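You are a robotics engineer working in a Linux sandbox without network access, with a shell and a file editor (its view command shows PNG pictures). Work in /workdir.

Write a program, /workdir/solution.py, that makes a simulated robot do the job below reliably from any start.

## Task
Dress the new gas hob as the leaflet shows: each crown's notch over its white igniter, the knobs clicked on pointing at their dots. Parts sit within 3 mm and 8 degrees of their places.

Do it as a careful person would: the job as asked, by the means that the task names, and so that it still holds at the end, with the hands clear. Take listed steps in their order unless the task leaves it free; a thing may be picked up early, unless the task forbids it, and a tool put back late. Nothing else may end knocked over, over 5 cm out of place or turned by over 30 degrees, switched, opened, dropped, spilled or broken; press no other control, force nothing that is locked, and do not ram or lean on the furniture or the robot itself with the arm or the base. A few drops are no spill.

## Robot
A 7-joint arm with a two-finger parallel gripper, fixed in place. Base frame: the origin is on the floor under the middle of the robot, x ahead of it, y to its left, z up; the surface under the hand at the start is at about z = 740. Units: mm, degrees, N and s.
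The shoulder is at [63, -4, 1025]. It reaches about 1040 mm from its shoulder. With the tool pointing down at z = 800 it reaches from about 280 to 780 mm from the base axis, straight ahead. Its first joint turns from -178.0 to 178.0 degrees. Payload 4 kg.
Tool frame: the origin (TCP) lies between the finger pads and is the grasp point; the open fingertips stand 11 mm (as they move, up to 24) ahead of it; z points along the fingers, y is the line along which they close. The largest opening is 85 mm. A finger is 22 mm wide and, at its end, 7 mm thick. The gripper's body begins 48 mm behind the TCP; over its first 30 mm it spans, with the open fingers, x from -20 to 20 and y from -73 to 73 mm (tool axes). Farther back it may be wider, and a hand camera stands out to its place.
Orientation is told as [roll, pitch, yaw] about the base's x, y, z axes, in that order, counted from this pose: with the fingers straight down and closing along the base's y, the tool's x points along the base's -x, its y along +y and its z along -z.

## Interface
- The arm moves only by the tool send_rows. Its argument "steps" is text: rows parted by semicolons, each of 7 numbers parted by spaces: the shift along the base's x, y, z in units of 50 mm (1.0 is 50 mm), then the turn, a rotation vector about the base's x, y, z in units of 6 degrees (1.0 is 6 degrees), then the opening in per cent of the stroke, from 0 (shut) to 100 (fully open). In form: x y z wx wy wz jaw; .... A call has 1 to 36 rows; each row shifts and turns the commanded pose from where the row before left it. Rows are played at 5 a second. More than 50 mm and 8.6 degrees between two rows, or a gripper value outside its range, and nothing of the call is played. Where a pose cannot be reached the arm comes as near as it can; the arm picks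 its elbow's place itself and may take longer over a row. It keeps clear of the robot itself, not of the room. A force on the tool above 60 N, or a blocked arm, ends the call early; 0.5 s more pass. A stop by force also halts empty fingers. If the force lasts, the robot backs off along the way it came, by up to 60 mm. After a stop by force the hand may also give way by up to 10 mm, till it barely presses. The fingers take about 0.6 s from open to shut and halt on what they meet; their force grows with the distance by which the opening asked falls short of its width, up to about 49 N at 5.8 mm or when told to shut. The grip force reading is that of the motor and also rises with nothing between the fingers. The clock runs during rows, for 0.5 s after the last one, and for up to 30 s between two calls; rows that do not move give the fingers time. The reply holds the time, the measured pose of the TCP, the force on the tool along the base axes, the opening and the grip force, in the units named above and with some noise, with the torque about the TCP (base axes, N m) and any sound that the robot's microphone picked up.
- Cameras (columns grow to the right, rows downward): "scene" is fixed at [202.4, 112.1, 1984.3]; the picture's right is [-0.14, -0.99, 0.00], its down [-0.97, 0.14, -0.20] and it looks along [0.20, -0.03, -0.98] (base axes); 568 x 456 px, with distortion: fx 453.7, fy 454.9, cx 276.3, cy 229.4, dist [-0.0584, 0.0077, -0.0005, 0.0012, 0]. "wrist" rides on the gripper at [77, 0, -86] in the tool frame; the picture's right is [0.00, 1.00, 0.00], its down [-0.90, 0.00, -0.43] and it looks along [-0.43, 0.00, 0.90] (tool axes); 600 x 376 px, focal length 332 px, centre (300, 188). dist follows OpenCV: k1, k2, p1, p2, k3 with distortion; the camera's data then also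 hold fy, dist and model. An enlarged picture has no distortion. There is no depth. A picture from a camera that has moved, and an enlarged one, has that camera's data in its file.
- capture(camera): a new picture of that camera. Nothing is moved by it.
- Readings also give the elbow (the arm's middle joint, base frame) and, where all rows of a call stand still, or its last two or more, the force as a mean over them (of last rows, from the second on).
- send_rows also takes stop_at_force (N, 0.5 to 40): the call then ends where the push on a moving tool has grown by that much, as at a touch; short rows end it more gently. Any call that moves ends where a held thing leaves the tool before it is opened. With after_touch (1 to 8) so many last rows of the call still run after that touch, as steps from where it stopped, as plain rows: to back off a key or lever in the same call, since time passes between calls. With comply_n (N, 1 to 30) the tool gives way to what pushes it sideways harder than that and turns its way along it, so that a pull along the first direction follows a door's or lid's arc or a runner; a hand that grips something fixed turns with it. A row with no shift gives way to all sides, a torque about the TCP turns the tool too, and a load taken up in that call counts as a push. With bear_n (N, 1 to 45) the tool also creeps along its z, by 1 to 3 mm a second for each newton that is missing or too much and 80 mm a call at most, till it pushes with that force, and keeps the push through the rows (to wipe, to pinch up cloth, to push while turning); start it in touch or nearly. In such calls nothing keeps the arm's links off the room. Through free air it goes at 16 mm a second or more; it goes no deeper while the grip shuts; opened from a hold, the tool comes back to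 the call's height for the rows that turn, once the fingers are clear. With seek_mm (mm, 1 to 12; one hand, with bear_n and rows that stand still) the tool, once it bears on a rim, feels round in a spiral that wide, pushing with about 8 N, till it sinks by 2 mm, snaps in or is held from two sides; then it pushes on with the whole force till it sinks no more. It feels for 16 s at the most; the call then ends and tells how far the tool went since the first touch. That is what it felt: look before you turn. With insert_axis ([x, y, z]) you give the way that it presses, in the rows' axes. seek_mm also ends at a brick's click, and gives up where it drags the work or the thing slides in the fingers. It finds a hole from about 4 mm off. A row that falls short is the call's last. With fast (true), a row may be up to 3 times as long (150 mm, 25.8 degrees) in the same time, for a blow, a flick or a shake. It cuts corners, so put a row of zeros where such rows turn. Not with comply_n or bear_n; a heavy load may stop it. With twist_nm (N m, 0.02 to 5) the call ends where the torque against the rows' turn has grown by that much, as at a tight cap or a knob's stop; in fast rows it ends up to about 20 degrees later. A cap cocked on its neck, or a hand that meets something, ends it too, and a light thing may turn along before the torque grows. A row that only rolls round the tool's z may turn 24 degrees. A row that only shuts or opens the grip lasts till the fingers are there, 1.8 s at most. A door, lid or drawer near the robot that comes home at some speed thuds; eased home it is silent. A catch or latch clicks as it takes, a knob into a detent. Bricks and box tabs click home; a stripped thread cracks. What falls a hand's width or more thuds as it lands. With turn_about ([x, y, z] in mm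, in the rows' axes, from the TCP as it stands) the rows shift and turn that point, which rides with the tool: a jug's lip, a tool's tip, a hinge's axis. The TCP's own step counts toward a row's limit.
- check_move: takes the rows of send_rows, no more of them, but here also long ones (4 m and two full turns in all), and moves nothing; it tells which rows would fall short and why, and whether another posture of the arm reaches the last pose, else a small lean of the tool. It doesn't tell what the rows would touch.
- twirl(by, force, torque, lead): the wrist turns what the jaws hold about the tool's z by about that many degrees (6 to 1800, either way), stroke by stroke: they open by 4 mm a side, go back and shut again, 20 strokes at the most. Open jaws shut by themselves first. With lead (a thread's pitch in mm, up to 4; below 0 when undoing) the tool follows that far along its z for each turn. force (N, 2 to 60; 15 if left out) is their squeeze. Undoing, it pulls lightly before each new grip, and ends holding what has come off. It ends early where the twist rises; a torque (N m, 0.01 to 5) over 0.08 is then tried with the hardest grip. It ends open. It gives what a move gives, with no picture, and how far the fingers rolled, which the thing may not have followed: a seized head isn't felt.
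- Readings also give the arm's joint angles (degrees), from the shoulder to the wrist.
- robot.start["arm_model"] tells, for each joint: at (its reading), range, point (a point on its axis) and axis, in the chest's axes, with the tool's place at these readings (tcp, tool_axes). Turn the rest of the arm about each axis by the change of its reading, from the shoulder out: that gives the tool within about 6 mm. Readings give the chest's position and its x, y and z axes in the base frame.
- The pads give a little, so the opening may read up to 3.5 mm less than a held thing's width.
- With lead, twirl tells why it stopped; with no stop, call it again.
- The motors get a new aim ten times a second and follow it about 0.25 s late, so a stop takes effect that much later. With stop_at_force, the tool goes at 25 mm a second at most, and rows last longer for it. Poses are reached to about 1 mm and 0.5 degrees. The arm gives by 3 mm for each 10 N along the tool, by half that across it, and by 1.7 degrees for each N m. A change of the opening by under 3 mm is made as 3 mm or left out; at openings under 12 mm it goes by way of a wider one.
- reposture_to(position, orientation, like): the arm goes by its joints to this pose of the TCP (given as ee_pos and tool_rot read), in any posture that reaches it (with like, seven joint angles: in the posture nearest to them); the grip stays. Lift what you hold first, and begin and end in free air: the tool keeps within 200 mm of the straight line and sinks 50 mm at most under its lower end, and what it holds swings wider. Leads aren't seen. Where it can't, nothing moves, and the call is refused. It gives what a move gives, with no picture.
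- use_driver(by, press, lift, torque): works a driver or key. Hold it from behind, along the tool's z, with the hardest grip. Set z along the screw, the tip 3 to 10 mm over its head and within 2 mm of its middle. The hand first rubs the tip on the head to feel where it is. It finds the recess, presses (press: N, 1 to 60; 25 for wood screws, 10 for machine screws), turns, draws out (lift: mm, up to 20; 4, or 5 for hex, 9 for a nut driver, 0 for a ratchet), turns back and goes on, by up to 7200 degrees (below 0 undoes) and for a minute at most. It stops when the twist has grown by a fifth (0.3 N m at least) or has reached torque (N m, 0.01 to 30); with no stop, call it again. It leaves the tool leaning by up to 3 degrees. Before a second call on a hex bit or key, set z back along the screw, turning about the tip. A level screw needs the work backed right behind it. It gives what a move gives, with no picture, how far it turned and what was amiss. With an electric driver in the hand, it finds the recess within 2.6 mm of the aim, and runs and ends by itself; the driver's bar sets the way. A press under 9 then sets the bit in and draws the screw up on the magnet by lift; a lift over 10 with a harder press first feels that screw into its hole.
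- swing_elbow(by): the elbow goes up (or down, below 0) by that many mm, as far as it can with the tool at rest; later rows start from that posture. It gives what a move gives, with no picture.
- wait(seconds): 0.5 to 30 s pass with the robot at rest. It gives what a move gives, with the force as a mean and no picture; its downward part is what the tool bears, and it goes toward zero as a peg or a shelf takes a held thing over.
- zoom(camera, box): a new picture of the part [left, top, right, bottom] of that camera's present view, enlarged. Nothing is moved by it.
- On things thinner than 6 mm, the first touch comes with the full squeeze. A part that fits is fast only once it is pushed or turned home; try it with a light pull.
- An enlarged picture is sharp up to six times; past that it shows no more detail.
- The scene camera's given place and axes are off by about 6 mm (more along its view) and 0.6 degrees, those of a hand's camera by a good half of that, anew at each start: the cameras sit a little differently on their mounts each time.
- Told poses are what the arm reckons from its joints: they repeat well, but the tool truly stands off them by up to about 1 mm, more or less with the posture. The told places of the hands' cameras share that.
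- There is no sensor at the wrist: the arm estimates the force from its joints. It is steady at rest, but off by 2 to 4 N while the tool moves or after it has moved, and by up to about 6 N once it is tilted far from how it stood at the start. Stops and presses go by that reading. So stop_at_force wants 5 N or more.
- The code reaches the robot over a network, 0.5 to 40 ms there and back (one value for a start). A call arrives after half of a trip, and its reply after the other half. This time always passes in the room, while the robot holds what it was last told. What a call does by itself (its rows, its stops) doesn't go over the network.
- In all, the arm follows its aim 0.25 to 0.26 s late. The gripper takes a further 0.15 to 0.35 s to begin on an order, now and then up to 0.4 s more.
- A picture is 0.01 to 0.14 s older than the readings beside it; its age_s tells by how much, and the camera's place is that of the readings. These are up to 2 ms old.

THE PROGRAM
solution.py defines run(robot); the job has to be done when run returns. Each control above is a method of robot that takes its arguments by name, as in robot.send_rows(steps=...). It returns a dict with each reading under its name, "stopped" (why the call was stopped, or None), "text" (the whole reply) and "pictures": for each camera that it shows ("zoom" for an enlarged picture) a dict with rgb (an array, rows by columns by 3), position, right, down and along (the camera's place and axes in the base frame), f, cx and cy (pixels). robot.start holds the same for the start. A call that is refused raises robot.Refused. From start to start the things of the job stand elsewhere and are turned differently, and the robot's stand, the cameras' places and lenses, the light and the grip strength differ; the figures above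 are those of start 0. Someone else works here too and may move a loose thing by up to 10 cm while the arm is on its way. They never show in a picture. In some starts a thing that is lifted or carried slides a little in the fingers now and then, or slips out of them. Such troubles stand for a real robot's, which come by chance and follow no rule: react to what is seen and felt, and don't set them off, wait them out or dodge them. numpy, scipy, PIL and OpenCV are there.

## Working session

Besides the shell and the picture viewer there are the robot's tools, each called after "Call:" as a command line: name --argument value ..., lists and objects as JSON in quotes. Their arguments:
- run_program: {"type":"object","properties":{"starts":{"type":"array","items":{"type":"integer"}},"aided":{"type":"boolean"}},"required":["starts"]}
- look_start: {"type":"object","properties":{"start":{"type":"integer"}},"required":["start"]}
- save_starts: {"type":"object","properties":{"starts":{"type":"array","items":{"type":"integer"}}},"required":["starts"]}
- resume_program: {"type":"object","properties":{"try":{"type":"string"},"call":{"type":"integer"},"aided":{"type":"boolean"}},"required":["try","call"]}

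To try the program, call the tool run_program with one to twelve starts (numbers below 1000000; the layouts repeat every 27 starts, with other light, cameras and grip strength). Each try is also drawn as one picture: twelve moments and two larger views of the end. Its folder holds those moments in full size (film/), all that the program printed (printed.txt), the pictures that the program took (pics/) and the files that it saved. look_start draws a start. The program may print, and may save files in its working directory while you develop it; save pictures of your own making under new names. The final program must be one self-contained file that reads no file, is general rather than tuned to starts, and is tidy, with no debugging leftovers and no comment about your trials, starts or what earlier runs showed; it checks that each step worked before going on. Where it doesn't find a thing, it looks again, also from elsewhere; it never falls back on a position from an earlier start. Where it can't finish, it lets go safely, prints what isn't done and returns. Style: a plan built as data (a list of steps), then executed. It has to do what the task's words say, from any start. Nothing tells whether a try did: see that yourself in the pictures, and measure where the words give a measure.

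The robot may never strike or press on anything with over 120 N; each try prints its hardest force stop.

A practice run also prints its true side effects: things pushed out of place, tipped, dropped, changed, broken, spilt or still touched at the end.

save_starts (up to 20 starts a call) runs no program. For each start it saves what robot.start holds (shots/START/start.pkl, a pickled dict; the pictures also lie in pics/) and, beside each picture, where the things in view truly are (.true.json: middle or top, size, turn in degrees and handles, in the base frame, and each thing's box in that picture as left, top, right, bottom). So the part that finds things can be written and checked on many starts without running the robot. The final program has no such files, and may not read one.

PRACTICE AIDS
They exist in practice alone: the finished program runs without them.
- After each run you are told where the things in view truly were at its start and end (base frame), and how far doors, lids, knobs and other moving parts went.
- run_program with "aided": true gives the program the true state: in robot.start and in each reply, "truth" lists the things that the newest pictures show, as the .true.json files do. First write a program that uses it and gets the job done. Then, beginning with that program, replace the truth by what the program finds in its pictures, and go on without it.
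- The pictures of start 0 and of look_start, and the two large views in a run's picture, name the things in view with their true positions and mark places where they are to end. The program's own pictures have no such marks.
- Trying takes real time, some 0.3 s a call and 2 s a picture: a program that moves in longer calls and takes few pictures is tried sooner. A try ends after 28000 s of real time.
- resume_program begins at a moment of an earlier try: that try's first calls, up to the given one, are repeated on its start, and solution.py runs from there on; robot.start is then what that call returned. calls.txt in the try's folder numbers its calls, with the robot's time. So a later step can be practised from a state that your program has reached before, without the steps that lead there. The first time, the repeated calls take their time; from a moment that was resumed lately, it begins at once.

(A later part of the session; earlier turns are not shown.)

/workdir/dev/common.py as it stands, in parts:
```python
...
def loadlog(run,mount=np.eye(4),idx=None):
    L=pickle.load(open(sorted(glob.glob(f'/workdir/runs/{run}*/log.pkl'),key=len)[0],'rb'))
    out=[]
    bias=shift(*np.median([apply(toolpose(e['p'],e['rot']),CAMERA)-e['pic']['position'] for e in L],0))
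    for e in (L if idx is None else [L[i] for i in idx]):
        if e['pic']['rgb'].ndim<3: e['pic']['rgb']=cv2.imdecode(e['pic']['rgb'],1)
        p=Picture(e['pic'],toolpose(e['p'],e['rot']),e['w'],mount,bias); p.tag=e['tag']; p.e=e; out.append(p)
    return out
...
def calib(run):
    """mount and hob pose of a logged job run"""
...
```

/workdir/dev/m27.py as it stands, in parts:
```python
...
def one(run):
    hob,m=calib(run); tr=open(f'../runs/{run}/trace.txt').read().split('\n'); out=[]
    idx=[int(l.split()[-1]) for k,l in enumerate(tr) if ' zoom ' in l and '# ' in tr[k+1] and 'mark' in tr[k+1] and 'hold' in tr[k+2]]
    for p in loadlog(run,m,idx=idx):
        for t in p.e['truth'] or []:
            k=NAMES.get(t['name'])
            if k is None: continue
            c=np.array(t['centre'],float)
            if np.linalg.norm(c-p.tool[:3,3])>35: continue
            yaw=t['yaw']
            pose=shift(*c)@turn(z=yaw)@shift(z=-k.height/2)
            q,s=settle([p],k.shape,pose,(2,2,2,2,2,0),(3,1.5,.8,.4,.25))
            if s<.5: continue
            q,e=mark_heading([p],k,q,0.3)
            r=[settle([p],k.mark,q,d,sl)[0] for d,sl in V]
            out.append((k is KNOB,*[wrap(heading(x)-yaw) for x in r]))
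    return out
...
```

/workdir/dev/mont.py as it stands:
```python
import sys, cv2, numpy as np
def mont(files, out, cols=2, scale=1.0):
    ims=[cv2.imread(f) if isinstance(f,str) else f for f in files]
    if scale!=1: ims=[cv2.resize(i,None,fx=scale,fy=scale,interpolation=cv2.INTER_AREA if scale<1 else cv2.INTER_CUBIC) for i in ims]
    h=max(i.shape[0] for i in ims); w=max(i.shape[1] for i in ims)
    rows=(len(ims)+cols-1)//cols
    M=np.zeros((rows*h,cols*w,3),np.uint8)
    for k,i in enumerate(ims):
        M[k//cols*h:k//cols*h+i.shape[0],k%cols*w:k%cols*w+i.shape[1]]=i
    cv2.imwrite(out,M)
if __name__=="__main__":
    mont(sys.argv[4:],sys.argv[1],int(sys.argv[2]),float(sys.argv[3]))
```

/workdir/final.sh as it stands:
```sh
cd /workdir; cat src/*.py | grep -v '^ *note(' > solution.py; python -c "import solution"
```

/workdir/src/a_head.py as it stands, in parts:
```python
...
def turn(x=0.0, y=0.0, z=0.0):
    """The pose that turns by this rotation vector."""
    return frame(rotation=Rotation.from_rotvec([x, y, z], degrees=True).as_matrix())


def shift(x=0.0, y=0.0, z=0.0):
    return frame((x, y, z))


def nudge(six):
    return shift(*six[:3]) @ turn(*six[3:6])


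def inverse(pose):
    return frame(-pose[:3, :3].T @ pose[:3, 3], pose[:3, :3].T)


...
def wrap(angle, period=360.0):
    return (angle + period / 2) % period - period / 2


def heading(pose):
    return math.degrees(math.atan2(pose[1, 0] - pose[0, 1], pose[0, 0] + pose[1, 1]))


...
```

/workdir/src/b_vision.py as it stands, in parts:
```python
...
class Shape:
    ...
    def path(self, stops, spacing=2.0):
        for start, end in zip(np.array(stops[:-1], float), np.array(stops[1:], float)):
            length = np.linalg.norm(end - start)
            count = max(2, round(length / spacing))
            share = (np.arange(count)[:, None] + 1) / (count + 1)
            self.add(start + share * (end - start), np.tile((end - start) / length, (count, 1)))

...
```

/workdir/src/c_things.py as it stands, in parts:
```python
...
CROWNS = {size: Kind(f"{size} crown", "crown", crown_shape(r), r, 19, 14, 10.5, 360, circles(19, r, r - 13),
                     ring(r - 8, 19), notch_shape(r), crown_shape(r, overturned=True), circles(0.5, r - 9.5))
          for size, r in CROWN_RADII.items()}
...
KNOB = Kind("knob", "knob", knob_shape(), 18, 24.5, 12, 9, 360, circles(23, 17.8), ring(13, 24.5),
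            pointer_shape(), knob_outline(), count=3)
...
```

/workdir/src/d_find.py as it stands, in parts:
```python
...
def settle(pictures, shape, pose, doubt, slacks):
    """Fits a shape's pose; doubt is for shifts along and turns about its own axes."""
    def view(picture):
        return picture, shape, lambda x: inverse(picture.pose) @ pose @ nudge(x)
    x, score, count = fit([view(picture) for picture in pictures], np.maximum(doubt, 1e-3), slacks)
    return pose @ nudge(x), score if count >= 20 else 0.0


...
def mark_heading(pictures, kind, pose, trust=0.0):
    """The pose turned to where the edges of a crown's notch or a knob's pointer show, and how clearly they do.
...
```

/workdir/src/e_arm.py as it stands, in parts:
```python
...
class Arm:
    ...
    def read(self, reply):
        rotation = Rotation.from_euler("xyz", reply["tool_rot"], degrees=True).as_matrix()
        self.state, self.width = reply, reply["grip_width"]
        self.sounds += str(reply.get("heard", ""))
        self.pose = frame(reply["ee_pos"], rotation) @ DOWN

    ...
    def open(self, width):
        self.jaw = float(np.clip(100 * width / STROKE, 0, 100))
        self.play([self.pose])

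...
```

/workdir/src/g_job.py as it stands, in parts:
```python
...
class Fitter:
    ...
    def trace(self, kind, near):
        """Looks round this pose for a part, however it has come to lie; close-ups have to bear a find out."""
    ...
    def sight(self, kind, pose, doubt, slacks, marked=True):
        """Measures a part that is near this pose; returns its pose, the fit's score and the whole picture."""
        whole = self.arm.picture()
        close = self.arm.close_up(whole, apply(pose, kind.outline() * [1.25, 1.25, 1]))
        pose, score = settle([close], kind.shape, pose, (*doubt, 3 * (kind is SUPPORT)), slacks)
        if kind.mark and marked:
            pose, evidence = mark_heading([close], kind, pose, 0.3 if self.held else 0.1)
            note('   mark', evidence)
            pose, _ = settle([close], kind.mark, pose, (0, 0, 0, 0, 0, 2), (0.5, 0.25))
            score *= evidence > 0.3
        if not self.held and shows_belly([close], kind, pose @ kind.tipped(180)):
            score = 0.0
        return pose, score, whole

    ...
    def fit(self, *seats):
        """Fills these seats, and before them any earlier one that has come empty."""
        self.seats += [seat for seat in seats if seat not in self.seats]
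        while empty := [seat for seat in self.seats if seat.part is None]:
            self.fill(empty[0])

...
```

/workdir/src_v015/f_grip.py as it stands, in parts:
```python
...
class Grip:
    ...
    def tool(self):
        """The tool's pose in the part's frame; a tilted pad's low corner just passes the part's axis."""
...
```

View /workdir/dev/a.png

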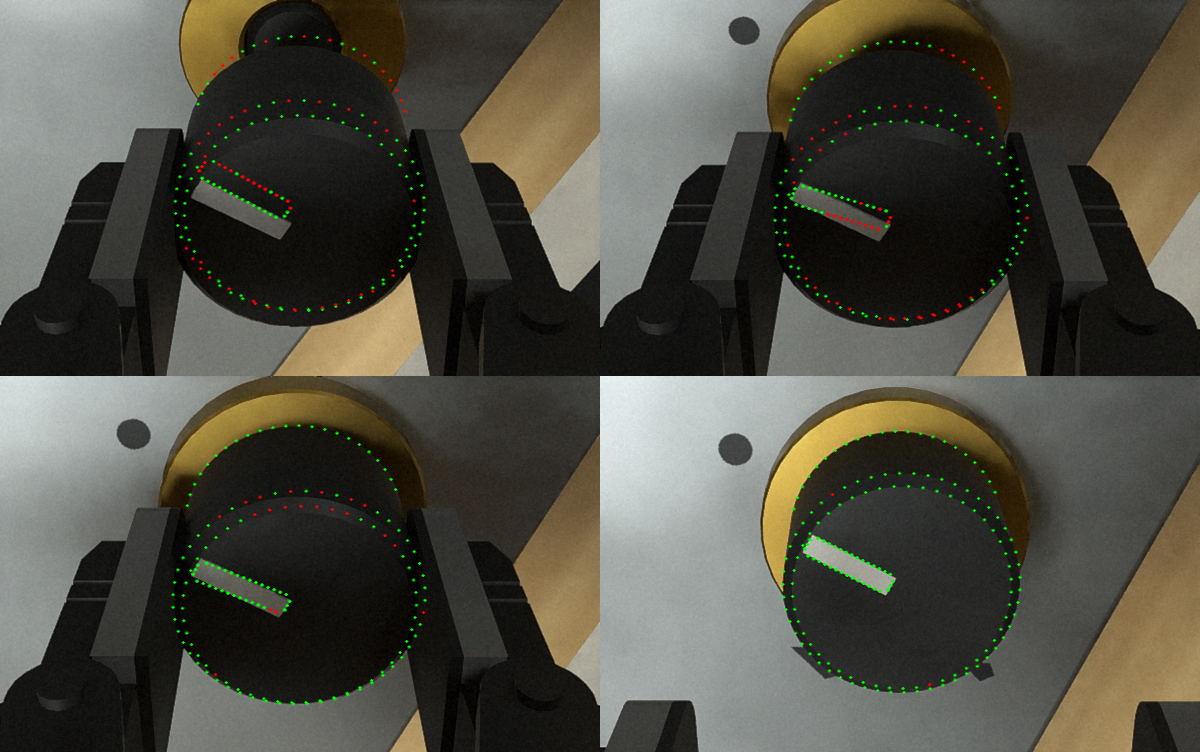

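```bash
cd /workdir/dev; sed -e 's/q,e=mark_heading(\[p\],k,q,0.3)/rng=np.random.default_rng(len(out)); q=shift(*rng.normal(0,.6,2),0)@q; q,e=mark_heading([p],k,q,0.3)/' m27.py > m29.py; python3 m29.py | tail -3; grep -n "def mark_heading" -A32 ../src/*.py; grep -n "^def settle" -A22 ../src/*.py;  grep -n "^def fit" -A60 ../src/b_vision.py
```

```text
{'name': 'large burner crown', 'centre': [429.0, -174.0, 749.0], 'size': [64.0, 64.0, 19.0], 'yaw': -27.0, 'tilt': 0, 'foot_top_z': [740.0, 759.0]}
knob 188 mean [0.61 0.76 0.36 0.36 0.28] sd [4.78 3.74 3.13 3.24 3.1 ] p99 [10.3   9.38  5.61  3.34  1.04] max [42.46 42.61 41.51 42.46 42.4 ]
crown 216 mean [-0.53 -0.46 -0.37 -0.35 -0.24] sd [1.94 1.73 1.38 1.38 0.98] p99 [4.84 4.48 3.77 3.77 2.81] max [6.15 5.3  4.29 4.28 3.45]
../src/d_find.py:126:def mark_heading(pictures, kind, pose, trust=0.0):
../src/d_find.py-127-    """The pose turned to where the edges of a crown's notch or a knob's pointer show, and how clearly they do.
../src/d_find.py-128-
../src/d_find.py-129-    trust is the head start of the pose's own heading.
../src/d_find.py-130-    """
../src/d_find.py-131-    yaws = np.arange(-180, 180, 2)
../src/d_find.py-132-    poses = [pose @ turn(z=yaw) for yaw in yaws]
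../src/d_find.py-133-    points, ahead = (np.array([apply(each, kind.mark.points + run * kind.mark.tangents) for each in poses])
../src/d_find.py-134-                     for run in (0, 0.1))
../src/d_find.py-135-    evidence = trust * np.exp(-(yaws / 8) ** 2)
../src/d_find.py-136-    for picture in pictures:
../src/d_find.py-137-        pixels = picture.project(points)
../src/d_find.py-138-        along = picture.project(ahead) - pixels
../src/d_find.py-139-        size = max(0.9, 0.4 * picture.f / np.linalg.norm((picture.pose - pose)[:3, 3]))
../src/d_find.py-140-        along *= size / np.linalg.norm(along, axis=2, keepdims=True)
../src/d_find.py-141-        steps = [sample(picture.log, pixels + way) - sample(picture.log, pixels - way)
../src/d_find.py-142-                 for way in (along[..., ::-1] * [1, -1], along)]
../src/d_find.py-143-        sharp = np.linalg.norm(steps[0], axis=2) - np.linalg.norm(steps[1], axis=2)
../src/d_find.py-144-        evidence += (np.tanh(sharp / 0.09) * picture.shows(pixels)).mean(1) / len(pictures)
../src/d_find.py-145-    return poses[evidence.argmax()], evidence.max()
../src/d_find.py-146-
../src/d_find.py-147-
../src/d_find.py-148-def shows_belly(pictures, kind, pose):
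../src/d_find.py-149-    """Whether a crown or a cap lies upside down near this pose."""
../src/d_find.py-150-    if kind.belly is None or lean(pose) < 180 - OVERTURNED:
../src/d_find.py-151-        return False
../src/d_find.py-152-    pose, score = settle(pictures, kind.overturned, pose, (4, 4, 4, 6, 6, 0), (3, 1.5, 0.8))
../src/d_find.py-153-    return min(score, settle(pictures, kind.belly, pose, (0.5, 0.5, 0.5, 0, 0, 0), (1.5, 0.8))[1]) > 0.6
../src/d_find.py-154-
../src/d_find.py-155-
../src/d_find.py-156-def leaning_guesses(pictures, kind, near, table, overturned):
../src/d_find.py-157-    """Poses near the given one, at any height and lean, at which all pictures show the kind; best first."""
../src/d_find.py-158-    large = kind is SUPPORT
../src/d_find.py:59:def settle(pictures, shape, pose, doubt, slacks):
../src/d_find.py-60-    """Fits a shape's pose; doubt is for shifts along and turns about its own axes."""
../src/d_find.py-61-    def view(picture):
../src/d_find.py-62-        return picture, shape, lambda x: inverse(picture.pose) @ pose @ nudge(x)
../src/d_find.py-63-    x, score, count = fit([view(picture) for picture in pictures], np.maximum(doubt, 1e-3), slacks)
../src/d_find.py-64-    return pose @ nudge(x), score if count >= 20 else 0.0
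../src/d_find.py-65-
../src/d_find.py-66-
../src/d_find.py-67-def find_hob(picture, plate):
../src/d_find.py-68-    """The hob's pose, from two of its burners, or None."""
../src/d_find.py-69-    top = TopView(picture, plate + 10, 1.8)
../src/d_find.py-70-    rings = {size: top.spot(circles(0, radius + 3, radius - 8), 0.2, 5) for size, radius in CROWN_RADII.items()}
../src/d_find.py-71-    guesses = []
../src/d_find.py-72-    for left, right in (("large", "medium"), ("large", "small"), ("small", "medium")):
../src/d_find.py-73-        for first, second in itertools.product(rings[left], rings[right]):
../src/d_find.py-74-            way, spacing = (second - first)[:2, 3], BURNERS[right][0] - BURNERS[left][0]
../src/d_find.py-75-            pose = ((first + second) / 2 @ turn(z=math.degrees(math.atan2(way[1], way[0])))
../src/d_find.py-76-                    @ shift(-BURNERS[left][0] - spacing / 2, -BURNERS[left][1], -10))
../src/d_find.py-77-            faces_arm = abs(wrap(heading(pose) + 90 - azimuth(pose[:3, 3]))) < 80
../src/d_find.py-78-            if faces_arm and abs(np.linalg.norm(way) / spacing - 1) < 0.07:
../src/d_find.py-79-                guesses.append(settle([picture], HOB, pose, (8, 8, 15, 0.3, 0.3, 2), (6, 3, 1.5, 0.8)))
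../src/d_find.py-80-    pose, score = max(guesses, key=lambda guess: guess[1], default=(None, 0))
../src/d_find.py-81-    return shift(*pose[:3, 3]) @ turn(z=heading(pose)) if score > 0.42 else None
163:def fit(views, doubt, slacks):
164-    """Fits the values x that lay each (picture, shape, place) onto its picture's edges.
165-
166-    doubt is each value's likely distance from zero; slacks are the shrinking search widths.
167-    Returns x, the share of edge points that found an edge, and their number.
168-    """
169-    prior = np.diag(1 / np.asarray(doubt, float) ** 2)
170-    x = np.zeros(len(doubt))
171-    for slack in slacks:
172-        sightings = [Sighting(*view, x, slack) for view in views]
173-        change = np.zeros(len(x))
174-        for _ in range(8):
175-            matrix, vector = prior.copy(), -prior @ x
176-            for sighting in sightings:
177-                aim, total, _ = sighting.pull(change)
178-                weighed = sighting.slopes.T * (total / (total + 0.25) / (2 * sighting.spread[:, 0]) ** 2)
179-                matrix += weighed @ sighting.slopes
180-                vector += weighed @ aim
181-            change = np.linalg.solve(matrix, vector)
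182-        x = x + change
183-    found = np.concatenate([[], *(sighting.pull(change)[2] for sighting in sightings)])
184-    return x, float(found.mean()) if len(found) else 0.0, len(found)
```

```bash
cd /workdir/dev; cat > m30.py <<'E'
from common import *
from multiprocessing import Pool
import os
NAMES={'hob knob':KNOB,**{f'{s} burner crown':CROWNS[s] for s in CROWNS}}
def joint(p,k,pose,doubt,slacks):
    place=lambda x: inverse(p.pose)@pose@nudge(x)
    x,s,c=fit([(p,k.shape,place),(p,k.mark,place)],np.maximum(doubt,1e-3),slacks)
    return pose@nudge(x)
def one(run):
    try: hob,m=calib(run)
    except Exception as e: return []
    tr=open(f'../runs/{run}/trace.txt').read().split('\n'); out=[]
    rng=np.random.default_rng(1)
    idx=[int(l.split()[-1]) for k,l in enumerate(tr[:-3]) if ' zoom ' in l and '# ' in tr[k+1] and 'mark' in tr[k+1] and 'hold' in tr[k+2]]
    for p in loadlog(run,m,idx=idx):
        for t in p.e['truth'] or []:
            k=NAMES.get(t['name'])
            if k is None: continue
            c=np.array(t['centre'],float)
            if np.linalg.norm(c-p.tool[:3,3])>35 or t['tilt']>3: continue
            yaw=t['yaw']
            true=shift(*c)@turn(z=yaw)@shift(z=-k.height/2)
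            for rep in range(3):
                pose=true@nudge([*rng.normal(0,1.2,3),*rng.normal(0,1.2,3)])
                q,s=settle([p],k.shape,pose,(2,2,2,2,2,0),(3,1.5,.8,.4,.25))
                if s<.5: continue
                q,e=mark_heading([p],k,q,0.3)
                r=[settle([p],k.mark,q,d,sl)[0] for d,sl in V]
                r.append(joint(p,k,r[2],(1,1,1,1,1,3),(.5,.25)))
                out.append((k is KNOB,*[wrap(heading(x)-yaw) for x in r]))
    return out
V=[((0,0,0,0,0,2),(.5,.25)),((1,1,0,0,0,4),(.5,.25,.15)),((2,2,0,0,0,6),(.8,.5,.25,.15)),((2,2,0,0,0,6),(1.2,.8,.5,.25))]
if __name__=='__main__':
    runs=[r.split('/')[-1] for r in sorted(glob.glob('../runs/0[12]*')) if os.path.exists(r+'/log.pkl')]
    print(len(runs))
    with Pool(min(6,os.cpu_count())) as P: R=np.array(sum(P.map(one,runs),[]))
    for knob in (1,0):
        A=R[R[:,0]==knob][:,1:]; print('knob' if knob else 'crown',len(A),'\n sd',A.std(0),'\n p99',np.percentile(abs(A),99,axis=0),'\n max',abs(A).max(0),'\n >3',(abs(A)>3).sum(0))
E
time python3 m30.py | tail -12
```

```text
49
knob 828 
 sd [0.82 0.38 0.38 0.38 0.4 ] 
 p99 [1.82 1.06 1.03 1.08 1.09] 
 max [8.97 1.95 2.17 2.06 2.22] 
 >3 [5 0 0 0 0]
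crown 1011 
 sd [0.44 0.52 0.66 0.57 0.4 ] 
 p99 [0.93 1.14 1.51 1.21 0.77] 
 max [6.35 5.91 5.13 5.97 5.99] 
 >3 [3 3 3 3 3]
real	0m50.514s
user	1m34.610s
sys	0m3.654s
```

```bash
cd /workdir; python3 - <<'E'
p='src/g_job.py'; s=open(p).read()
old="            pose, _ = settle([close], kind.mark, pose, (0, 0, 0, 0, 0, 2), (0.5, 0.25))\n"
new=("            marking, _ = settle([close], kind.mark, pose, (2, 2, 0, 0, 0, 6), (1.2, 0.8, 0.5, 0.25))\n"
     "            pose = pose @ turn(z=heading(inverse(pose) @ marking))\n")
assert old in s
open(p,'w').write(s.replace(old,new))
E
sh final.sh; md5sum solution.py; python3 -c "import solution"; grep -n "^def heading" -A4 solution.py; sed -n 1,420p solution.py
```

```text
044a17923d8fe800317df7082204c71b  solution.py
49:def heading(pose):
50-    return math.degrees(math.atan2(pose[1, 0] - pose[0, 1], pose[0, 0] + pose[1, 1]))
51-
52-
53-def lean(pose):
"""Dresses the gas hob in the leaflet's order: crowns, caps, bezels, knobs, pan supports.

Lengths are in mm, angles in degrees, forces in N. Poses are 4 x 4 matrices.
"""
import copy
import itertools
import math
from dataclasses import dataclass
from functools import lru_cache

import cv2
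import numpy as np
from scipy.spatial.transform import Rotation


# ---------------------------------------------------------------- poses

def frame(position=(0, 0, 0), rotation=np.eye(3)):
    pose = np.eye(4)
    pose[:3, :3], pose[:3, 3] = rotation, position
    return pose


def turn(x=0.0, y=0.0, z=0.0):
    """The pose that turns by this rotation vector."""
    return frame(rotation=Rotation.from_rotvec([x, y, z], degrees=True).as_matrix())


def shift(x=0.0, y=0.0, z=0.0):
    return frame((x, y, z))


def nudge(six):
    return shift(*six[:3]) @ turn(*six[3:6])


def inverse(pose):
    return frame(-pose[:3, :3].T @ pose[:3, 3], pose[:3, :3].T)


def apply(pose, points):
    return np.asarray(points, float) @ pose[:3, :3].T + pose[:3, 3]


def wrap(angle, period=360.0):
    return (angle + period / 2) % period - period / 2


def heading(pose):
    return math.degrees(math.atan2(pose[1, 0] - pose[0, 1], pose[0, 0] + pose[1, 1]))


def lean(pose):
    return math.degrees(math.acos(np.clip(pose[2, 2], -1, 1)))


def corners(low, high):
    return np.array([[x, y, z] for x in (low[0], high[0]) for y in (low[1], high[1])
                     for z in (low[2], high[2])], float)


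def tip_reach(width):
    """How far the fingertips stand ahead of the TCP at this opening."""
    return 23.6 + 0.078 * width - 0.00264 * width ** 2


def finger_boxes(width):
    """Corners, in the tool frame, of boxes that enclose the fingers and their links."""
    tip, half = tip_reach(width), width / 2
    boxes = [corners((-12.5, half - 1.5, tip - 42), (12.5, half + 9, tip + 1.5)),
             corners((-9, half, tip - 42), (9, half + 17, tip - 4)),
             corners((-21, half - 2, tip - 75), (21, half + 34, tip - 42))]
    return boxes + [box * [1, -1, 1] for box in boxes]


# ---------------------------------------------------------------- pictures and edge fitting

EDGE_CONTRAST = 0.07    # the step in log brightness that counts as half an edge


def camera_pose(raw):
    axes = np.array([raw["right"], raw["down"], raw["along"]], float).T
    return frame(raw["position"], Rotation.from_matrix(axes).as_matrix())


class Picture:
    """A wrist picture with its camera: pose (camera to base), focal length and centre."""

    def __init__(self, raw, tool, width, mount, bias):
        self.rgb = np.asarray(raw["rgb"])[..., :3].astype(np.float32)
        self.f, self.centre = float(raw["f"]), np.array([raw["cx"], raw["cy"]], float) - 0.5
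        self.told = bias @ camera_pose(raw)
        self.pose, self.tool = self.told @ mount, tool
        self.log = np.log(cv2.GaussianBlur(self.rgb, (0, 0), 0.7) + 20.0)
        self.free = np.ones(self.rgb.shape[:2], np.uint8)
        for box in finger_boxes(width):
            self.hide(apply(tool, box))

    def project(self, points, pose=None):
        pose = self.pose if pose is None else pose
        c = (points - pose[:3, 3]) @ pose[:3, :3]
        return self.centre + self.f * c[..., :2] / np.maximum(c[..., 2:], 5.0)

    def hide(self, points):
        """Leaves the outline of these base-frame points out of every fit."""
        outline = cv2.convexHull(np.clip(self.project(points), -2e4, 2e4).astype(np.int32))
        cv2.fillConvexPoly(self.free, outline, 0)

    def without(self, lumps):
        """A copy of the picture in which the outlines of these groups of points are hidden."""
        picture = copy.copy(self)
        picture.free = self.free.copy()
        for points in lumps:
            picture.hide(points)
        return picture

    def shows(self, pixels):
        return sample(self.free, pixels, cv2.INTER_NEAREST) > 0

    def sees(self, kind, pose):
        """The share of a part's top that is in the picture."""
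        return float(self.shows(self.project(apply(pose, kind.face))).mean())

    def edges(self, pixels, normals, reach):
        """Offsets and strengths of the colour edges within reach pixels along each normal."""
        span = int(min(reach, 60)) + 3
        steps = np.arange(-span, span + 1, dtype=float)
        line = pixels[:, None] + steps[:, None] * normals[:, None]
        along = normals[:, None, ::-1] * [1, -1]
        values = sum(sample(self.log, line + k * along) for k in (-1.2, 0, 1.2)) / 3
        slope = values[:, 2:] - values[:, :-2]
        grey = slope.mean(2, keepdims=True)
        size = np.sqrt(grey[..., 0] ** 2 + ((slope - grey) ** 2).sum(2))
        seen = self.shows(line)
        before, here, after = size[:, :-2], size[:, 1:-1], size[:, 2:]
        peak = (here > before) & (here >= after) & seen[:, :-4] & seen[:, 4:]
        fraction = 0.5 * (before - after) / np.minimum(before - 2 * here + after, -1e-6)
        strength = np.where(peak, here ** 2 / (here ** 2 + EDGE_CONTRAST ** 2), 0.0)
        return steps[2:-2] + np.clip(fraction, -0.5, 0.5), strength


def sample(image, pixels, mode=cv2.INTER_LINEAR):
    grid = np.asarray(pixels, np.float32)
    flat = grid.reshape(-1, 2)
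    rows = np.concatenate([flat, np.zeros((-len(flat) % 1000, 2), np.float32)]).reshape(-1, 1000, 2)
    if not len(rows):
        return np.zeros(grid.shape[:-1] + image.shape[2:], image.dtype)
    values = cv2.remap(image, rows[..., 0], rows[..., 1], mode)
    return values.reshape((-1,) + image.shape[2:])[:len(flat)].reshape(grid.shape[:-1] + image.shape[2:])


class Shape:
    """Edge points with their tangents, and the solids that can hide them."""

    def __init__(self, outline_only=False):
        self.points, self.tangents, self.solids = np.zeros((0, 3)), np.zeros((0, 3)), []
        self.probes = np.geomspace(0.3, 60, 22)
        if outline_only:
            self.probes = np.r_[self.probes, -self.probes]

    def add(self, points, tangents):
        self.points = np.vstack([self.points, points])
        self.tangents = np.vstack([self.tangents, tangents])

    def circle(self, radius, z, at=(0, 0), skip=None):
        count = int(np.clip(radius * 3, 16, 72))
        angle = (np.arange(count) + 0.5) * 2 * np.pi / count
        cos, sin = np.cos(angle), np.sin(angle)
        points = np.c_[at[0] + radius * cos, at[1] + radius * sin, np.full(count, z)]
        keep = np.ones(count, bool) if skip is None else ~skip(points)
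        self.add(points[keep], np.c_[-sin, cos, 0 * cos][keep])

    def path(self, stops, spacing=2.0):
        for start, end in zip(np.array(stops[:-1], float), np.array(stops[1:], float)):
            length = np.linalg.norm(end - start)
            count = max(2, round(length / spacing))
            share = (np.arange(count)[:, None] + 1) / (count + 1)
            self.add(start + share * (end - start), np.tile((end - start) / length, (count, 1)))

    def lathe(self, profile, at=(0, 0), edges=None, cut=None):
        """A turned solid from its (radius, z) outline; its first `edges` corners show as edges."""
        for radius, z in profile[:edges]:
            if radius > 0:
                self.circle(radius, z, at, cut)

        def holds(points):
            radius, z = np.hypot(points[..., 0] - at[0], points[..., 1] - at[1]), points[..., 2]
            inside = np.zeros(z.shape, bool)
            for (r0, z0), (r1, z1) in zip(profile, profile[1:] + profile[:1]):
                if z0 != z1:
                    inside ^= ((z0 > z) != (z1 > z)) & (radius < r0 + (z - z0) * (r1 - r0) / (z1 - z0))
            return inside if cut is None else inside & ~cut(points)
        self.solids.append(holds)

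    def block(self, low, high):
        self.solids.append(lambda points: ((points > low) & (points < high)).all(-1))

    def seen_from(self, eye, chosen):
        """Those of the chosen edge points that the shape itself doesn't hide from the eye."""
        points = self.points[chosen]
        way = eye - points
        way /= np.linalg.norm(way, axis=1, keepdims=True)
        rays = points[:, None] + self.probes[:, None] * way[:, None]
        hidden = np.zeros(len(points), bool)
        for holds in self.solids:
            hidden |= holds(rays).any(1)
        return chosen[~hidden]


class Sighting:
    """The edges that one picture offers near a shape, which place(x) sets in the camera's frame."""

    def __init__(self, picture, shape, place, x, slack):
        def pixels_of(points, values):
            return picture.project(apply(place(values), points), np.eye(4))
        ahead = apply(place(x), shape.points)[:, 2]
        chosen = np.flatnonzero((ahead > 20) & picture.shows(pixels_of(shape.points, x)))
        chosen = shape.seen_from(inverse(place(x))[:3, 3], chosen)
        self.points = shape.points[chosen]
        self.pixels = pixels_of(self.points, x)
        run = pixels_of(self.points + 0.1 * shape.tangents[chosen], x) - self.pixels
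        normals = run[:, ::-1] * [1, -1] / np.maximum(np.linalg.norm(run, axis=1, keepdims=True), 1e-9)
        self.slopes = np.stack([((pixels_of(self.points, x + step) - self.pixels) * normals).sum(1) / 1e-3
                                for step in np.eye(len(x)) * 1e-3], 1)
        self.spread = np.maximum(slack * picture.f / ahead[chosen], 0.6)[:, None]
        self.offsets, self.strength = picture.edges(self.pixels, normals, 3 * self.spread.max(initial=1))

    def pull(self, change):
        """For each edge point, where the picture wants it and how surely."""
        miss = (self.offsets - (self.slopes @ change)[:, None]) / self.spread
        weight = self.strength * np.exp(-0.5 * miss ** 2)
        total = weight.sum(1)
        return (weight * self.offsets).sum(1) / (total + 1e-9), total, weight.max(1)


def fit(views, doubt, slacks):
    """Fits the values x that lay each (picture, shape, place) onto its picture's edges.

    doubt is each value's likely distance from zero; slacks are the shrinking search widths.
    Returns x, the share of edge points that found an edge, and their number.
    """
    prior = np.diag(1 / np.asarray(doubt, float) ** 2)
    x = np.zeros(len(doubt))
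    for slack in slacks:
        sightings = [Sighting(*view, x, slack) for view in views]
        change = np.zeros(len(x))
        for _ in range(8):
            matrix, vector = prior.copy(), -prior @ x
            for sighting in sightings:
                aim, total, _ = sighting.pull(change)
                weighed = sighting.slopes.T * (total / (total + 0.25) / (2 * sighting.spread[:, 0]) ** 2)
                matrix += weighed @ sighting.slopes
                vector += weighed @ aim
            change = np.linalg.solve(matrix, vector)
        x = x + change
    found = np.concatenate([[], *(sighting.pull(change)[2] for sighting in sightings)])
    return x, float(found.mean()) if len(found) else 0.0, len(found)


# ---------------------------------------------------------------- the hob and its parts
# The hob's frame lies on its plate, x along the burners and y toward the back. A part's frame
# lies under its middle and is parallel to the hob's once the part is in place.

TABLE = 740.0       # about; the true height is measured
PLATE_HALF, PLATE_HEIGHT, OVERHANG = np.array([280.0, 145.5]), 44.0, 18.0
BURNERS = {"large": (-178.0, 46.0), "small": (0.0, 46.0), "medium": (178.0, 46.0)}
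CROWN_RADII = {"large": 32.0, "small": 22.0, "medium": 27.0}
SPINDLES = {"left": (-85.0, -100.0), "middle": (0.0, -100.0), "right": (85.0, -100.0)}
FOOT = 77.0
OVERTURNED = 55     # a part that leans more than this has to be righted first
LEAFLET = (210.0, 96.0, 265.0)      # half width, half depth and height of the tent card


class Solid:
    """A convex obstacle, given by its face planes."""

    def __init__(self, pose, normals, offsets):
        self.normals = np.asarray(normals, float) @ pose[:3, :3].T
        self.offsets = np.asarray(offsets, float) + self.normals @ pose[:3, 3]

    @classmethod
    def box(cls, pose, low, high):
        return cls(pose, np.vstack([np.eye(3), -np.eye(3)]), np.r_[high, np.negative(low)])

    @classmethod
    def post(cls, pose, radius, height):
        angle = np.arange(12) * np.pi / 6
        normals = np.vstack([np.c_[np.cos(angle), np.sin(angle), 0 * angle], [0, 0, 1], [0, 0, -1]])
        return cls(pose, normals, [radius] * 12 + [height, 0])

    def clearance(self, points):
        return float((points @ self.normals.T - self.offsets).max(1).min())


def clearance(points, solids):
    return min((solid.clearance(points) for solid in solids), default=math.inf)


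def notch_shape(radius):
    shape, rim, root = Shape(), -math.sqrt(radius ** 2 - 16), 6.3 - radius
    shape.path([(4, rim, 19), (4, root, 19), (-4, root, 19), (-4, rim, 19)], 0.7)
    return shape


def crown_shape(radius, overturned=False):
    shape, bore, spigot = Shape() if overturned else notch_shape(radius), radius - 13.6, radius - 9

    def notch(points):
        return (points[..., 1] < 6.3 - radius) & (abs(points[..., 0]) < 3.98)
    shape.lathe([(radius, 9), (radius, 19), (bore + 1, 19), (bore, 18), (bore, 0), (spigot - 1, 0),
                 (spigot, 1), (spigot, 9)], edges=8 if overturned else 5, cut=None if overturned else notch)
    return shape


def cap_shape(radius):
    shape = Shape(outline_only=True)
    shape.lathe([(radius, 6), (radius, 12.6), (radius - 0.5, 13.7), (radius - 2, 14.3), (0, 15), (0, 6)], edges=3)
    return shape


def bezel_shape():
    shape = Shape()
    shape.lathe([(23, 0), (23, 7.5), (22.5, 8), (10.9, 8), (9.9, 7), (9.9, 0)])
    return shape


def pointer_shape():
    shape = Shape()
    shape.path([(1.6, 2, 24.7), (1.6, 16, 24.7), (-1.6, 16, 24.7), (-1.6, 2, 24.7), (1.6, 2, 24.7)], 1.0)
    return shape


def knob_shape():
    shape = pointer_shape()
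    shape.lathe([(18, 0), (18, 23), (16.5, 24.5), (0, 24.5), (0, 0)])
    return shape


def knob_outline():
    shape = Shape(outline_only=True)
    shape.lathe([(17.85, 0), (17.85, 23), (16.4, 24.5), (0, 24.5), (0, 0)])
    for x, y, _ in ring(18, 0, 24):
        shape.path([(x, y, 2), (x, y, 21)], 1.5)
    return shape


def support_bars():
    """Corner pairs of the four frame bars and the four prongs."""
    bars = [apply(turn(z=90 * side), bar) for side in range(4)
            for bar in ([(72, -82, 27), (82, 82, 36.5)], [(22, -3.5, 36.5), (82, 3.5, 46.5)])]
    return [(bar.min(0), bar.max(0)) for bar in bars]


def support_shape():
    side, shape = Shape(), Shape()
    for sign in (1, -1):
        for z in (27.3, 36.2):
            side.path([(81.7, 5 * sign, z), (81.7, 81 * sign, z)], 6)
            side.path([(72.3, 5 * sign, z), (72.3, 71 * sign, z)], 6)
        for z in (36.8, 46.2):
            side.path([(23, 3.3 * sign, z), (71, 3.3 * sign, z)], 5)
    for quarter in range(4):
        pose = turn(z=90 * quarter)
        shape.add(apply(pose, side.points), apply(pose, side.tangents))
    for low, high in support_bars():
        shape.block(low + 0.35, high - 0.35)
    return shape


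def hob_shape():
    shape = Shape()
    for size, (x, y) in BURNERS.items():
        outer, inner = CROWN_RADII[size] + 3, CROWN_RADII[size] - 8.6
        shape.lathe([(outer, 0), (outer, 9.5), (outer - 0.5, 10), (inner + 1, 10), (inner, 9), (inner, 0)], (x, y))
        for dx, dy, _ in corners((-FOOT, -FOOT, 0), (FOOT, FOOT, 0))[::2]:
            shape.lathe([(8.5, 0), (8.5, 5.6), (8.1, 6), (6.25, 6), (5.25, 5), (5.25, 0)], (x + dx, y + dy))
    for x, y in SPINDLES.values():
        shape.lathe([(9.5, 0), (9.5, 5.5), (8, 7), (3, 7), (3, 20), (2, 21), (0, 21), (0, 0)], (x, y))
        shape.circle(2.8, 0.2, (x, y + 30))
    x, y = PLATE_HALF[0] - 1.3, PLATE_HALF[1] - 1.2
    shape.path([(x, y, 0), (-x, y, 0), (-x, -y, 0), (x, -y, 0), (x, y, 0)], 8)
    return shape


def hob_fittings(hob):
    """The burner rings, igniters and spindles."""
    solids = []
    for size, (x, y) in BURNERS.items():
        solids.append(Solid.post(hob @ shift(x, y), CROWN_RADII[size] + 3, 10))
        solids.append(Solid.post(hob @ shift(x, y - CROWN_RADII[size] + 3.5), 2.5, 19))
    for x, y in SPINDLES.values():
        solids += [Solid.post(hob @ shift(x, y), 9.5, 7), Solid.post(hob @ shift(x, y), 3, 21)]
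    return solids


def leaflet_solid(pose):
    """The leaflet's frame lies at the middle of its front bottom edge, y toward its back."""
    half, depth, height = LEAFLET
    front, back = np.array([[0, -height, depth], [0, height, depth]]) / math.hypot(depth, height)
    return Solid(pose, [front, back, (1, 0, 0), (-1, 0, 0), (0, 0, 1)],
                 [0, 2 * depth * back[1], half, half, height])


@dataclass(eq=False)
class Kind:
    name: str
    family: str
    shape: Shape
    radius: float
    height: float
    waist: float            # the height of the middle of its rim
    hold_above: float       # the fingertips stay above this height of the part
    period: float           # the turn after which it looks the same; 0 if it is round
    pattern: Shape          # the edges of its top, by which it is spotted
    face: np.ndarray        # points of its top that show its colour
    mark: Shape = None      # the edges of its notch or pointer
    overturned: Shape = None    # its edges when it lies on its side or its top
    belly: Shape = None     # edges that show only when it is upside down
    count: int = 1
```

Call:
run_program --starts '[20,21,22,23,24,25,26]'

```text
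start 20: the program ran to its end; ended at 611 s after 432 calls; force stops 0; side effects: none; picture: runs/032_start20/film.png
truly, at the start (base frame, mm): large burner crown middle [590.0, 121.0, 749.0], turned 97.0 degrees; small burner crown middle [663.0, 189.0, 749.0], turned -119.0 degrees; medium burner crown middle [484.0, 42.0, 749.0], turned 135.0 degrees; large burner cap middle [559.0, -24.0, 747.0], turned -53.0 degrees; small burner cap middle [812.0, 131.0, 747.0], turned 49.0 degrees; medium burner cap middle [721.0, -10.0, 747.0], turned 43.0 degrees; brass knob bezel middle [464.0, 503.0, 744.0], turned 130.0 degrees; brass knob bezel middle [579.0, 444.0, 744.0], turned 62.0 degrees; brass knob bezel middle [715.0, 95.0, 744.0], turned -164.0 degrees; pan support middle [21.0, 678.0, 763.0], turned -174.0 degrees; pan support middle [219.0, 858.0, 763.0], turned -86.0 degrees; pan support middle [428.0, 718.0, 763.0], turned 62.0 degrees; hob knob middle [678.0, 369.0, 752.0], turned 131.0 degrees; hob knob middle [698.0, 287.0, 752.0], turned -165.0 degrees; hob knob middle [765.0, 200.0, 752.0], turned -101.0 degrees; gas hob middle [326.0, 368.0, 772.0], turned -45.0 degrees
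truly, at the end (base frame, mm): large burner crown middle [232.0, 527.0, 794.0], turned -45.0 degrees; small burner crown middle [358.0, 401.0, 794.0], turned -44.0 degrees; medium burner crown middle [484.0, 274.0, 794.0], turned -46.0 degrees; large burner cap middle [232.0, 527.0, 805.0], turned 22.0 degrees; small burner cap middle [358.0, 401.0, 805.0], turned 92.0 degrees; medium burner cap middle [484.0, 274.0, 805.0], turned 89.0 degrees; brass knob bezel middle [255.0, 297.0, 788.0], turned 130.0 degrees; brass knob bezel middle [315.0, 237.0, 788.0], turned 107.0 degrees; brass knob bezel middle [194.0, 358.0, 788.0], turned -109.0 degrees; pan support middle [232.0, 527.0, 807.0], turned 135.0 degrees; pan support middle [484.0, 275.0, 807.0], turned -135.0 degrees; pan support middle [358.0, 400.0, 807.0], turned 45.0 degrees; hob knob middle [315.0, 237.0, 805.0], turned -44.0 degrees; hob knob middle [255.0, 297.0, 805.0], turned -44.0 degrees; hob knob middle [194.0, 357.0, 805.0], turned -45.0 degrees; gas hob middle [326.0, 368.0, 772.0], turned -45.0 degrees
the pan support slipped out of the fingers; trying again
The hob is dressed.

start 21: the program ran to its end; ended at 551 s after 417 calls; force stops 0; side effects: none; picture: runs/032_start21/film.png
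truly, at the start (base frame, mm): large burner crown middle [452.0, -341.0, 749.0], turned -37.0 degrees; small burner crown middle [557.0, -331.0, 749.0], turned 94.0 degrees; medium burner crown middle [339.0, -384.0, 749.0], turned -19.0 degrees; large burner cap middle [445.0, -470.0, 747.0], turned -78.0 degrees; small burner cap middle [315.0, -491.0, 747.0], turned -33.0 degrees; medium burner cap middle [858.0, -440.0, 747.0], turned -134.0 degrees; brass knob bezel middle [662.0, 70.0, 744.0], turned 3.0 degrees; brass knob bezel middle [681.0, -29.0, 744.0], turned 16.0 degrees; brass knob bezel middle [658.0, -180.0, 744.0], turned -169.0 degrees; pan support middle [429.0, 510.0, 763.0], turned -161.0 degrees; pan support middle [686.0, 444.0, 763.0], turned -162.0 degrees; pan support middle [743.0, 216.0, 763.0], turned -174.0 degrees; hob knob middle [687.0, -108.0, 752.0], turned -7.0 degrees; hob knob middle [680.0, -335.0, 752.0], turned -135.0 degrees; hob knob middle [558.0, -402.0, 752.0], turned 119.0 degrees; gas hob middle [441.0, 30.0, 772.0], turned -90.0 degrees
truly, at the end (base frame, mm): large burner crown middle [487.0, 208.0, 794.0], turned -90.0 degrees; medium burner crown middle [487.0, -148.0, 794.0], turned -91.0 degrees; large burner cap middle [487.0, 208.0, 805.0], turned 13.0 degrees; small burner cap middle [487.0, 30.0, 805.0], turned 27.0 degrees; medium burner cap middle [486.0, -148.0, 805.0], turned 151.0 degrees; brass knob bezel middle [340.0, -55.0, 788.0], turned -12.0 degrees; brass knob bezel middle [341.0, 30.0, 788.0], turned 16.0 degrees; brass knob bezel middle [341.0, 115.0, 788.0], turned -124.0 degrees; pan support middle [487.0, -148.0, 807.0], turned -180.0 degrees; pan support middle [487.0, 30.0,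 807.0], turned 180.0 degrees; pan support middle [487.0, 207.0, 807.0], turned 180.0 degrees; hob knob middle [340.0, 30.0, 805.0], turned -90.0 degrees; hob knob middle [340.0, 115.0, 805.0], turned -90.0 degrees; hob knob middle [340.0, -55.0, 805.0], turned -90.0 degrees; gas hob middle [441.0, 30.0, 772.0], turned -90.0 degrees
The hob is dressed.

start 22: the program ran to its end; ended at 575 s after 432 calls; force stops 0; side effects: none; picture: runs/032_start22/film.png
truly, at the start (base frame, mm): large burner crown middle [440.0, -374.0, 749.0], turned -43.0 degrees; small burner crown middle [543.0, -379.0, 749.0], turned -49.0 degrees; medium burner crown middle [319.0, -319.0, 749.0], turned -86.0 degrees; large burner cap middle [491.0, -526.0, 747.0], turned -4.0 degrees; small burner cap middle [392.0, -512.0, 747.0], turned -103.0 degrees; medium burner cap middle [286.0, -491.0, 747.0], turned 7.0 degrees; brass knob bezel middle [634.0, 172.0, 744.0], turned 106.0 degrees; brass knob bezel middle [657.0, 56.0, 744.0], turned 76.0 degrees; brass knob bezel middle [646.0, -141.0, 744.0], turned -72.0 degrees; pan support middle [359.0, 516.0, 763.0], turned 33.0 degrees; pan support middle [648.0, 475.0, 763.0], turned -173.0 degrees; pan support middle [811.0, 244.0, 763.0], turned 46.0 degrees; hob knob middle [676.0, -219.0, 752.0], turned 15.0 degrees; hob knob middle [626.0, -317.0, 752.0], turned 18.0 degrees; hob knob middle [722.0, -442.0, 752.0], turned 28.0 degrees; gas hob middle [441.0, 30.0, 772.0], turned -90.0 degrees
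truly, at the end (base frame, mm): large burner crown middle [487.0, 208.0, 794.0], turned -90.0 degrees; medium burner crown middle [486.0, -148.0, 794.0], turned -91.0 degrees; large burner cap middle [487.0, 209.0, 805.0], turned 85.0 degrees; small burner cap middle [486.0, 31.0, 805.0], turned -44.0 degrees; medium burner cap middle [487.0, -148.0, 805.0], turned 37.0 degrees; brass knob bezel middle [340.0, 29.0, 788.0], turned 106.0 degrees; brass knob bezel middle [341.0, -55.0, 788.0], turned 31.0 degrees; brass knob bezel middle [341.0, 115.0, 788.0], turned -42.0 degrees; pan support middle [487.0, 207.0, 807.0], turned 0.0 degrees; pan support middle [487.0, -148.0, 807.0], turned -180.0 degrees; pan support middle [487.0, 30.0, 807.0], turned 0.0 degrees; hob knob middle [340.0, 115.0, 805.0], turned -90.0 degrees; hob knob middle [340.0, 30.0, 805.0], turned -90.0 degrees; hob knob middle [340.0, -55.0, 805.0], turned -89.0 degrees; gas hob middle [441.0, 30.0, 772.0], turned -90.0 degrees
The hob is dressed.

start 23: the program ran to its end; ended at 630 s after 447 calls; force stops 0; side effects: none; picture: runs/032_start23/film.png
truly, at the start (base frame, mm): large burner crown middle [26.0, -590.0, 749.0], turned -115.0 degrees; small burner crown middle [119.0, -631.0, 749.0], turned 4.0 degrees; medium burner crown middle [-41.0, -515.0, 749.0], turned 59.0 degrees; large burner cap middle [23.0, -813.0, 747.0], turned -170.0 degrees; small burner cap middle [-53.0, -651.0, 747.0], turned 4.0 degrees; medium burner cap middle [-112.0, -573.0, 747.0], turned -60.0 degrees; brass knob bezel middle [503.0, -495.0, 744.0], turned 23.0 degrees; brass knob bezel middle [430.0, -452.0, 744.0], turned 46.0 degrees; brass knob bezel middle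 [434.0, -546.0, 744.0], turned 133.0 degrees; pan support middle [562.0, 29.0, 763.0], turned -54.0 degrees; pan support middle [700.0, -142.0, 763.0], turned -40.0 degrees; pan support middle [670.0, -423.0, 763.0], turned 177.0 degrees; hob knob middle [264.0, -625.0, 752.0], turned -36.0 degrees; hob knob middle [214.0, -704.0, 752.0], turned 28.0 degrees; hob knob middle [234.0, -769.0, 752.0], turned -124.0 degrees
truly, at the end (base frame, mm): large burner crown middle [455.0, -232.0, 794.0], turned -135.0 degrees; medium burner crown middle [204.0, -485.0, 794.0], turned -135.0 degrees; large burner cap middle [456.0, -232.0, 805.0], turned -155.0 degrees; small burner cap middle [330.0, -358.0, 805.0], turned 49.0 degrees; medium burner cap middle [204.0, -484.0, 805.0], turned -17.0 degrees; brass knob bezel middle [226.0, -255.0, 788.0], turned -23.0 degrees; brass knob bezel middle [287.0, -195.0, 788.0], turned 61.0 degrees; brass knob bezel middle [167.0, -315.0, 788.0], turned 163.0 degrees; pan support middle [204.0, -485.0, 807.0], turned -135.0 degrees; pan support middle [456.0, -233.0, 807.0], turned -45.0 degrees; pan support middle [330.0, -359.0, 807.0], turned 135.0 degrees; hob knob middle [286.0, -194.0, 805.0], turned -135.0 degrees; hob knob middle [226.0, -255.0, 805.0], turned -135.0 degrees; hob knob middle [166.0, -315.0, 805.0], turned -134.0 degrees; gas hob middle [297.0, -326.0, 772.0], turned -135.0 degrees
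the medium cap wasn't between the fingers; trying again
The hob is dressed.

start 24: the program ran to its end; ended at 627 s after 482 calls; force stops 0; side effects: none; picture: runs/032_start24/film.png
truly, at the start (base frame, mm): large burner crown middle [450.0, -417.0, 749.0], turned -158.0 degrees; small burner crown middle [594.0, -438.0, 749.0], turned 167.0 degrees; medium burner crown middle [320.0, -448.0, 749.0], turned 119.0 degrees; large burner cap middle [549.0, -518.0, 747.0], turned -91.0 degrees; small burner cap middle [643.0, -508.0, 747.0], turned -97.0 degrees; medium burner cap middle [401.0, -562.0, 747.0], turned -100.0 degrees; brass knob bezel middle [670.0, -51.0, 744.0], turned -155.0 degrees; brass knob bezel middle [689.0, -131.0, 744.0], turned 148.0 degrees; brass knob bezel middle [642.0, -254.0, 744.0], turned -11.0 degrees; pan support middle [394.0, 375.0, 763.0], turned -8.0 degrees; pan support middle [662.0, 455.0, 763.0], turned -156.0 degrees; pan support middle [707.0, 145.0, 763.0], turned -164.0 degrees; hob knob middle [708.0, -251.0, 752.0], turned 76.0 degrees; hob knob middle [606.0, -371.0, 752.0], turned -16.0 degrees; hob knob middle [667.0, -440.0, 752.0], turned -148.0 degrees; gas hob middle [440.0, -20.0, 772.0], turned -90.0 degrees
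truly, at the end (base frame, mm): large burner crown middle [486.0, 158.0, 794.0], turned -91.0 degrees; medium burner crown middle [486.0, -198.0, 794.0], turned -90.0 degrees; large burner cap middle [486.0, 158.0, 805.0], turned 2.0 degrees; small burner cap middle [486.0, -19.0, 805.0], turned -37.0 degrees; medium burner cap middle [487.0, -199.0, 805.0], turned -71.0 degrees; brass knob bezel middle [340.0, -105.0, 788.0], turned -142.0 degrees; brass knob bezel middle [340.0, -20.0, 788.0], turned -166.0 degrees; brass knob bezel middle [341.0, 65.0, 788.0], turned 18.0 degrees; pan support middle [487.0, -198.0, 807.0], turned -90.0 degrees; pan support middle [485.0, -21.0, 807.0], turned -180.0 degrees; pan support middle [487.0, 157.0, 807.0], turned 180.0 degrees; hob knob middle [340.0, -105.0, 805.0], turned -93.0 degrees; hob knob middle [340.0, 65.0, 805.0], turned -90.0 degrees; hob knob middle [340.0, -20.0, 805.0], turned -90.0 degrees; gas hob middle [441.0, -20.0, 772.0], turned -90.0 degrees
the large crown wasn't between the fingers; trying again
The hob is dressed.

start 25: the program ran to its end; ended at 602 s after 457 calls; force stops 0; side effects: none; picture: runs/032_start25/film.png
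truly, at the start (base frame, mm): large burner crown middle [415.0, -356.0, 749.0], turned 138.0 degrees; small burner crown middle [586.0, -368.0, 749.0], turned -71.0 degrees; medium burner crown middle [296.0, -327.0, 749.0], turned -147.0 degrees; large burner cap middle [500.0, -475.0, 747.0], turned -120.0 degrees; small burner cap middle [339.0, -459.0, 747.0], turned -119.0 degrees; medium burner cap middle [805.0, -499.0, 747.0], turned 151.0 degrees; brass knob bezel middle [644.0, 104.0, 744.0], turned -156.0 degrees; brass knob bezel middle [638.0, -12.0, 744.0], turned -34.0 degrees; brass knob bezel middle [731.0, 98.0, 744.0], turned 93.0 degrees; pan support middle [377.0, 543.0, 763.0], turned -178.0 degrees; pan support middle [631.0, 526.0, 763.0], turned -105.0 degrees; pan support middle [749.0, 263.0, 763.0], turned -71.0 degrees; hob knob middle [655.0, -170.0, 752.0], turned -112.0 degrees; hob knob middle [632.0, -284.0, 752.0], turned -137.0 degrees; hob knob middle [673.0, -405.0, 752.0], turned 77.0 degrees
truly, at the end (base frame, mm): large burner crown middle [486.0, 208.0, 794.0], turned -90.0 degrees; medium burner crown middle [486.0, -148.0, 794.0], turned -90.0 degrees; large burner cap middle [486.0, 208.0, 805.0], turned -31.0 degrees; small burner cap middle [486.0, 30.0, 805.0], turned -59.0 degrees; medium burner cap middle [487.0, -148.0, 805.0], turned -149.0 degrees; brass knob bezel middle [341.0, 115.0, 788.0], turned -140.0 degrees; brass knob bezel middle [340.0, -55.0, 788.0], turned 31.0 degrees; brass knob bezel middle [341.0, 30.0, 788.0], turned 94.0 degrees; pan support middle [486.0, 208.0, 807.0], turned 90.0 degrees; pan support middle [486.0, -148.0, 807.0], turned 180.0 degrees; pan support middle [487.0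, 30.0, 807.0], turned -90.0 degrees; hob knob middle [340.0, 30.0, 805.0], turned -90.0 degrees; hob knob middle [340.0, 115.0, 805.0], turned -89.0 degrees; hob knob middle [340.0, -55.0, 805.0], turned -90.0 degrees; gas hob middle [441.0, 30.0, 772.0], turned -90.0 degrees
the bezel wasn't between the fingers; trying again
The hob is dressed.

start 26: the program ran to its end; ended at 550 s after 413 calls; force stops 0; side effects: none; picture: runs/032_start26/film.png
truly, at the start (base frame, mm): large burner crown middle [394.0, -311.0, 749.0], turned 174.0 degrees; small burner crown middle [505.0, -240.0, 749.0], turned 2.0 degrees; medium burner crown middle [280.0, -254.0, 749.0], turned 53.0 degrees; large burner cap middle [593.0, -470.0, 747.0], turned 121.0 degrees; small burner cap middle [489.0, -324.0, 747.0], turned 128.0 degrees; medium burner cap middle [291.0, -349.0, 747.0], turned 117.0 degrees; brass knob bezel middle [648.0, 96.0, 744.0], turned -28.0 degrees; brass knob bezel middle [640.0, -23.0, 744.0], turned 123.0 degrees; brass knob bezel middle [677.0, -103.0, 744.0], turned -7.0 degrees; pan support middle [440.0, 494.0, 763.0], turned 175.0 degrees; pan support middle [663.0, 528.0, 763.0], turned -25.0 degrees; pan support middle [721.0, 257.0, 763.0], turned -111.0 degrees; hob knob middle [660.0, -185.0, 752.0], turned -162.0 degrees; hob knob middle [700.0, -264.0, 752.0], turned 84.0 degrees; hob knob middle [692.0, -368.0, 752.0], turned 97.0 degrees; gas hob middle [441.0, 80.0, 772.0], turned -90.0 degrees
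truly, at the end (base frame, mm): large burner crown middle [487.0, 258.0, 794.0], turned -89.0 degrees; medium burner crown middle [486.0, -99.0, 794.0], turned -89.0 degrees; large burner cap middle [487.0, 259.0, 805.0], turned -179.0 degrees; small burner cap middle [487.0, 80.0, 805.0], turned 157.0 degrees; medium burner cap middle [486.0, -98.0, 805.0], turned 177.0 degrees; brass knob bezel middle [341.0, 80.0, 788.0], turned -28.0 degrees; brass knob bezel middle [341.0, 165.0, 788.0], turned 152.0 degrees; brass knob bezel middle [340.0, -6.0, 788.0], turned 38.0 degrees; pan support middle [486.0, 258.0, 807.0], turned 90.0 degrees; pan support middle [487.0, 81.0, 807.0], turned -90.0 degrees; pan support middle [487.0, -98.0, 807.0], turned -90.0 degrees; hob knob middle [340.0, 165.0, 805.0], turned -90.0 degrees; hob knob middle [340.0, 80.0, 805.0], turned -90.0 degrees; hob knob middle [340.0, -5.0, 805.0], turned -90.0 degrees; gas hob middle [441.0, 80.0, 772.0], turned -90.0 degrees
The hob is dressed.
```

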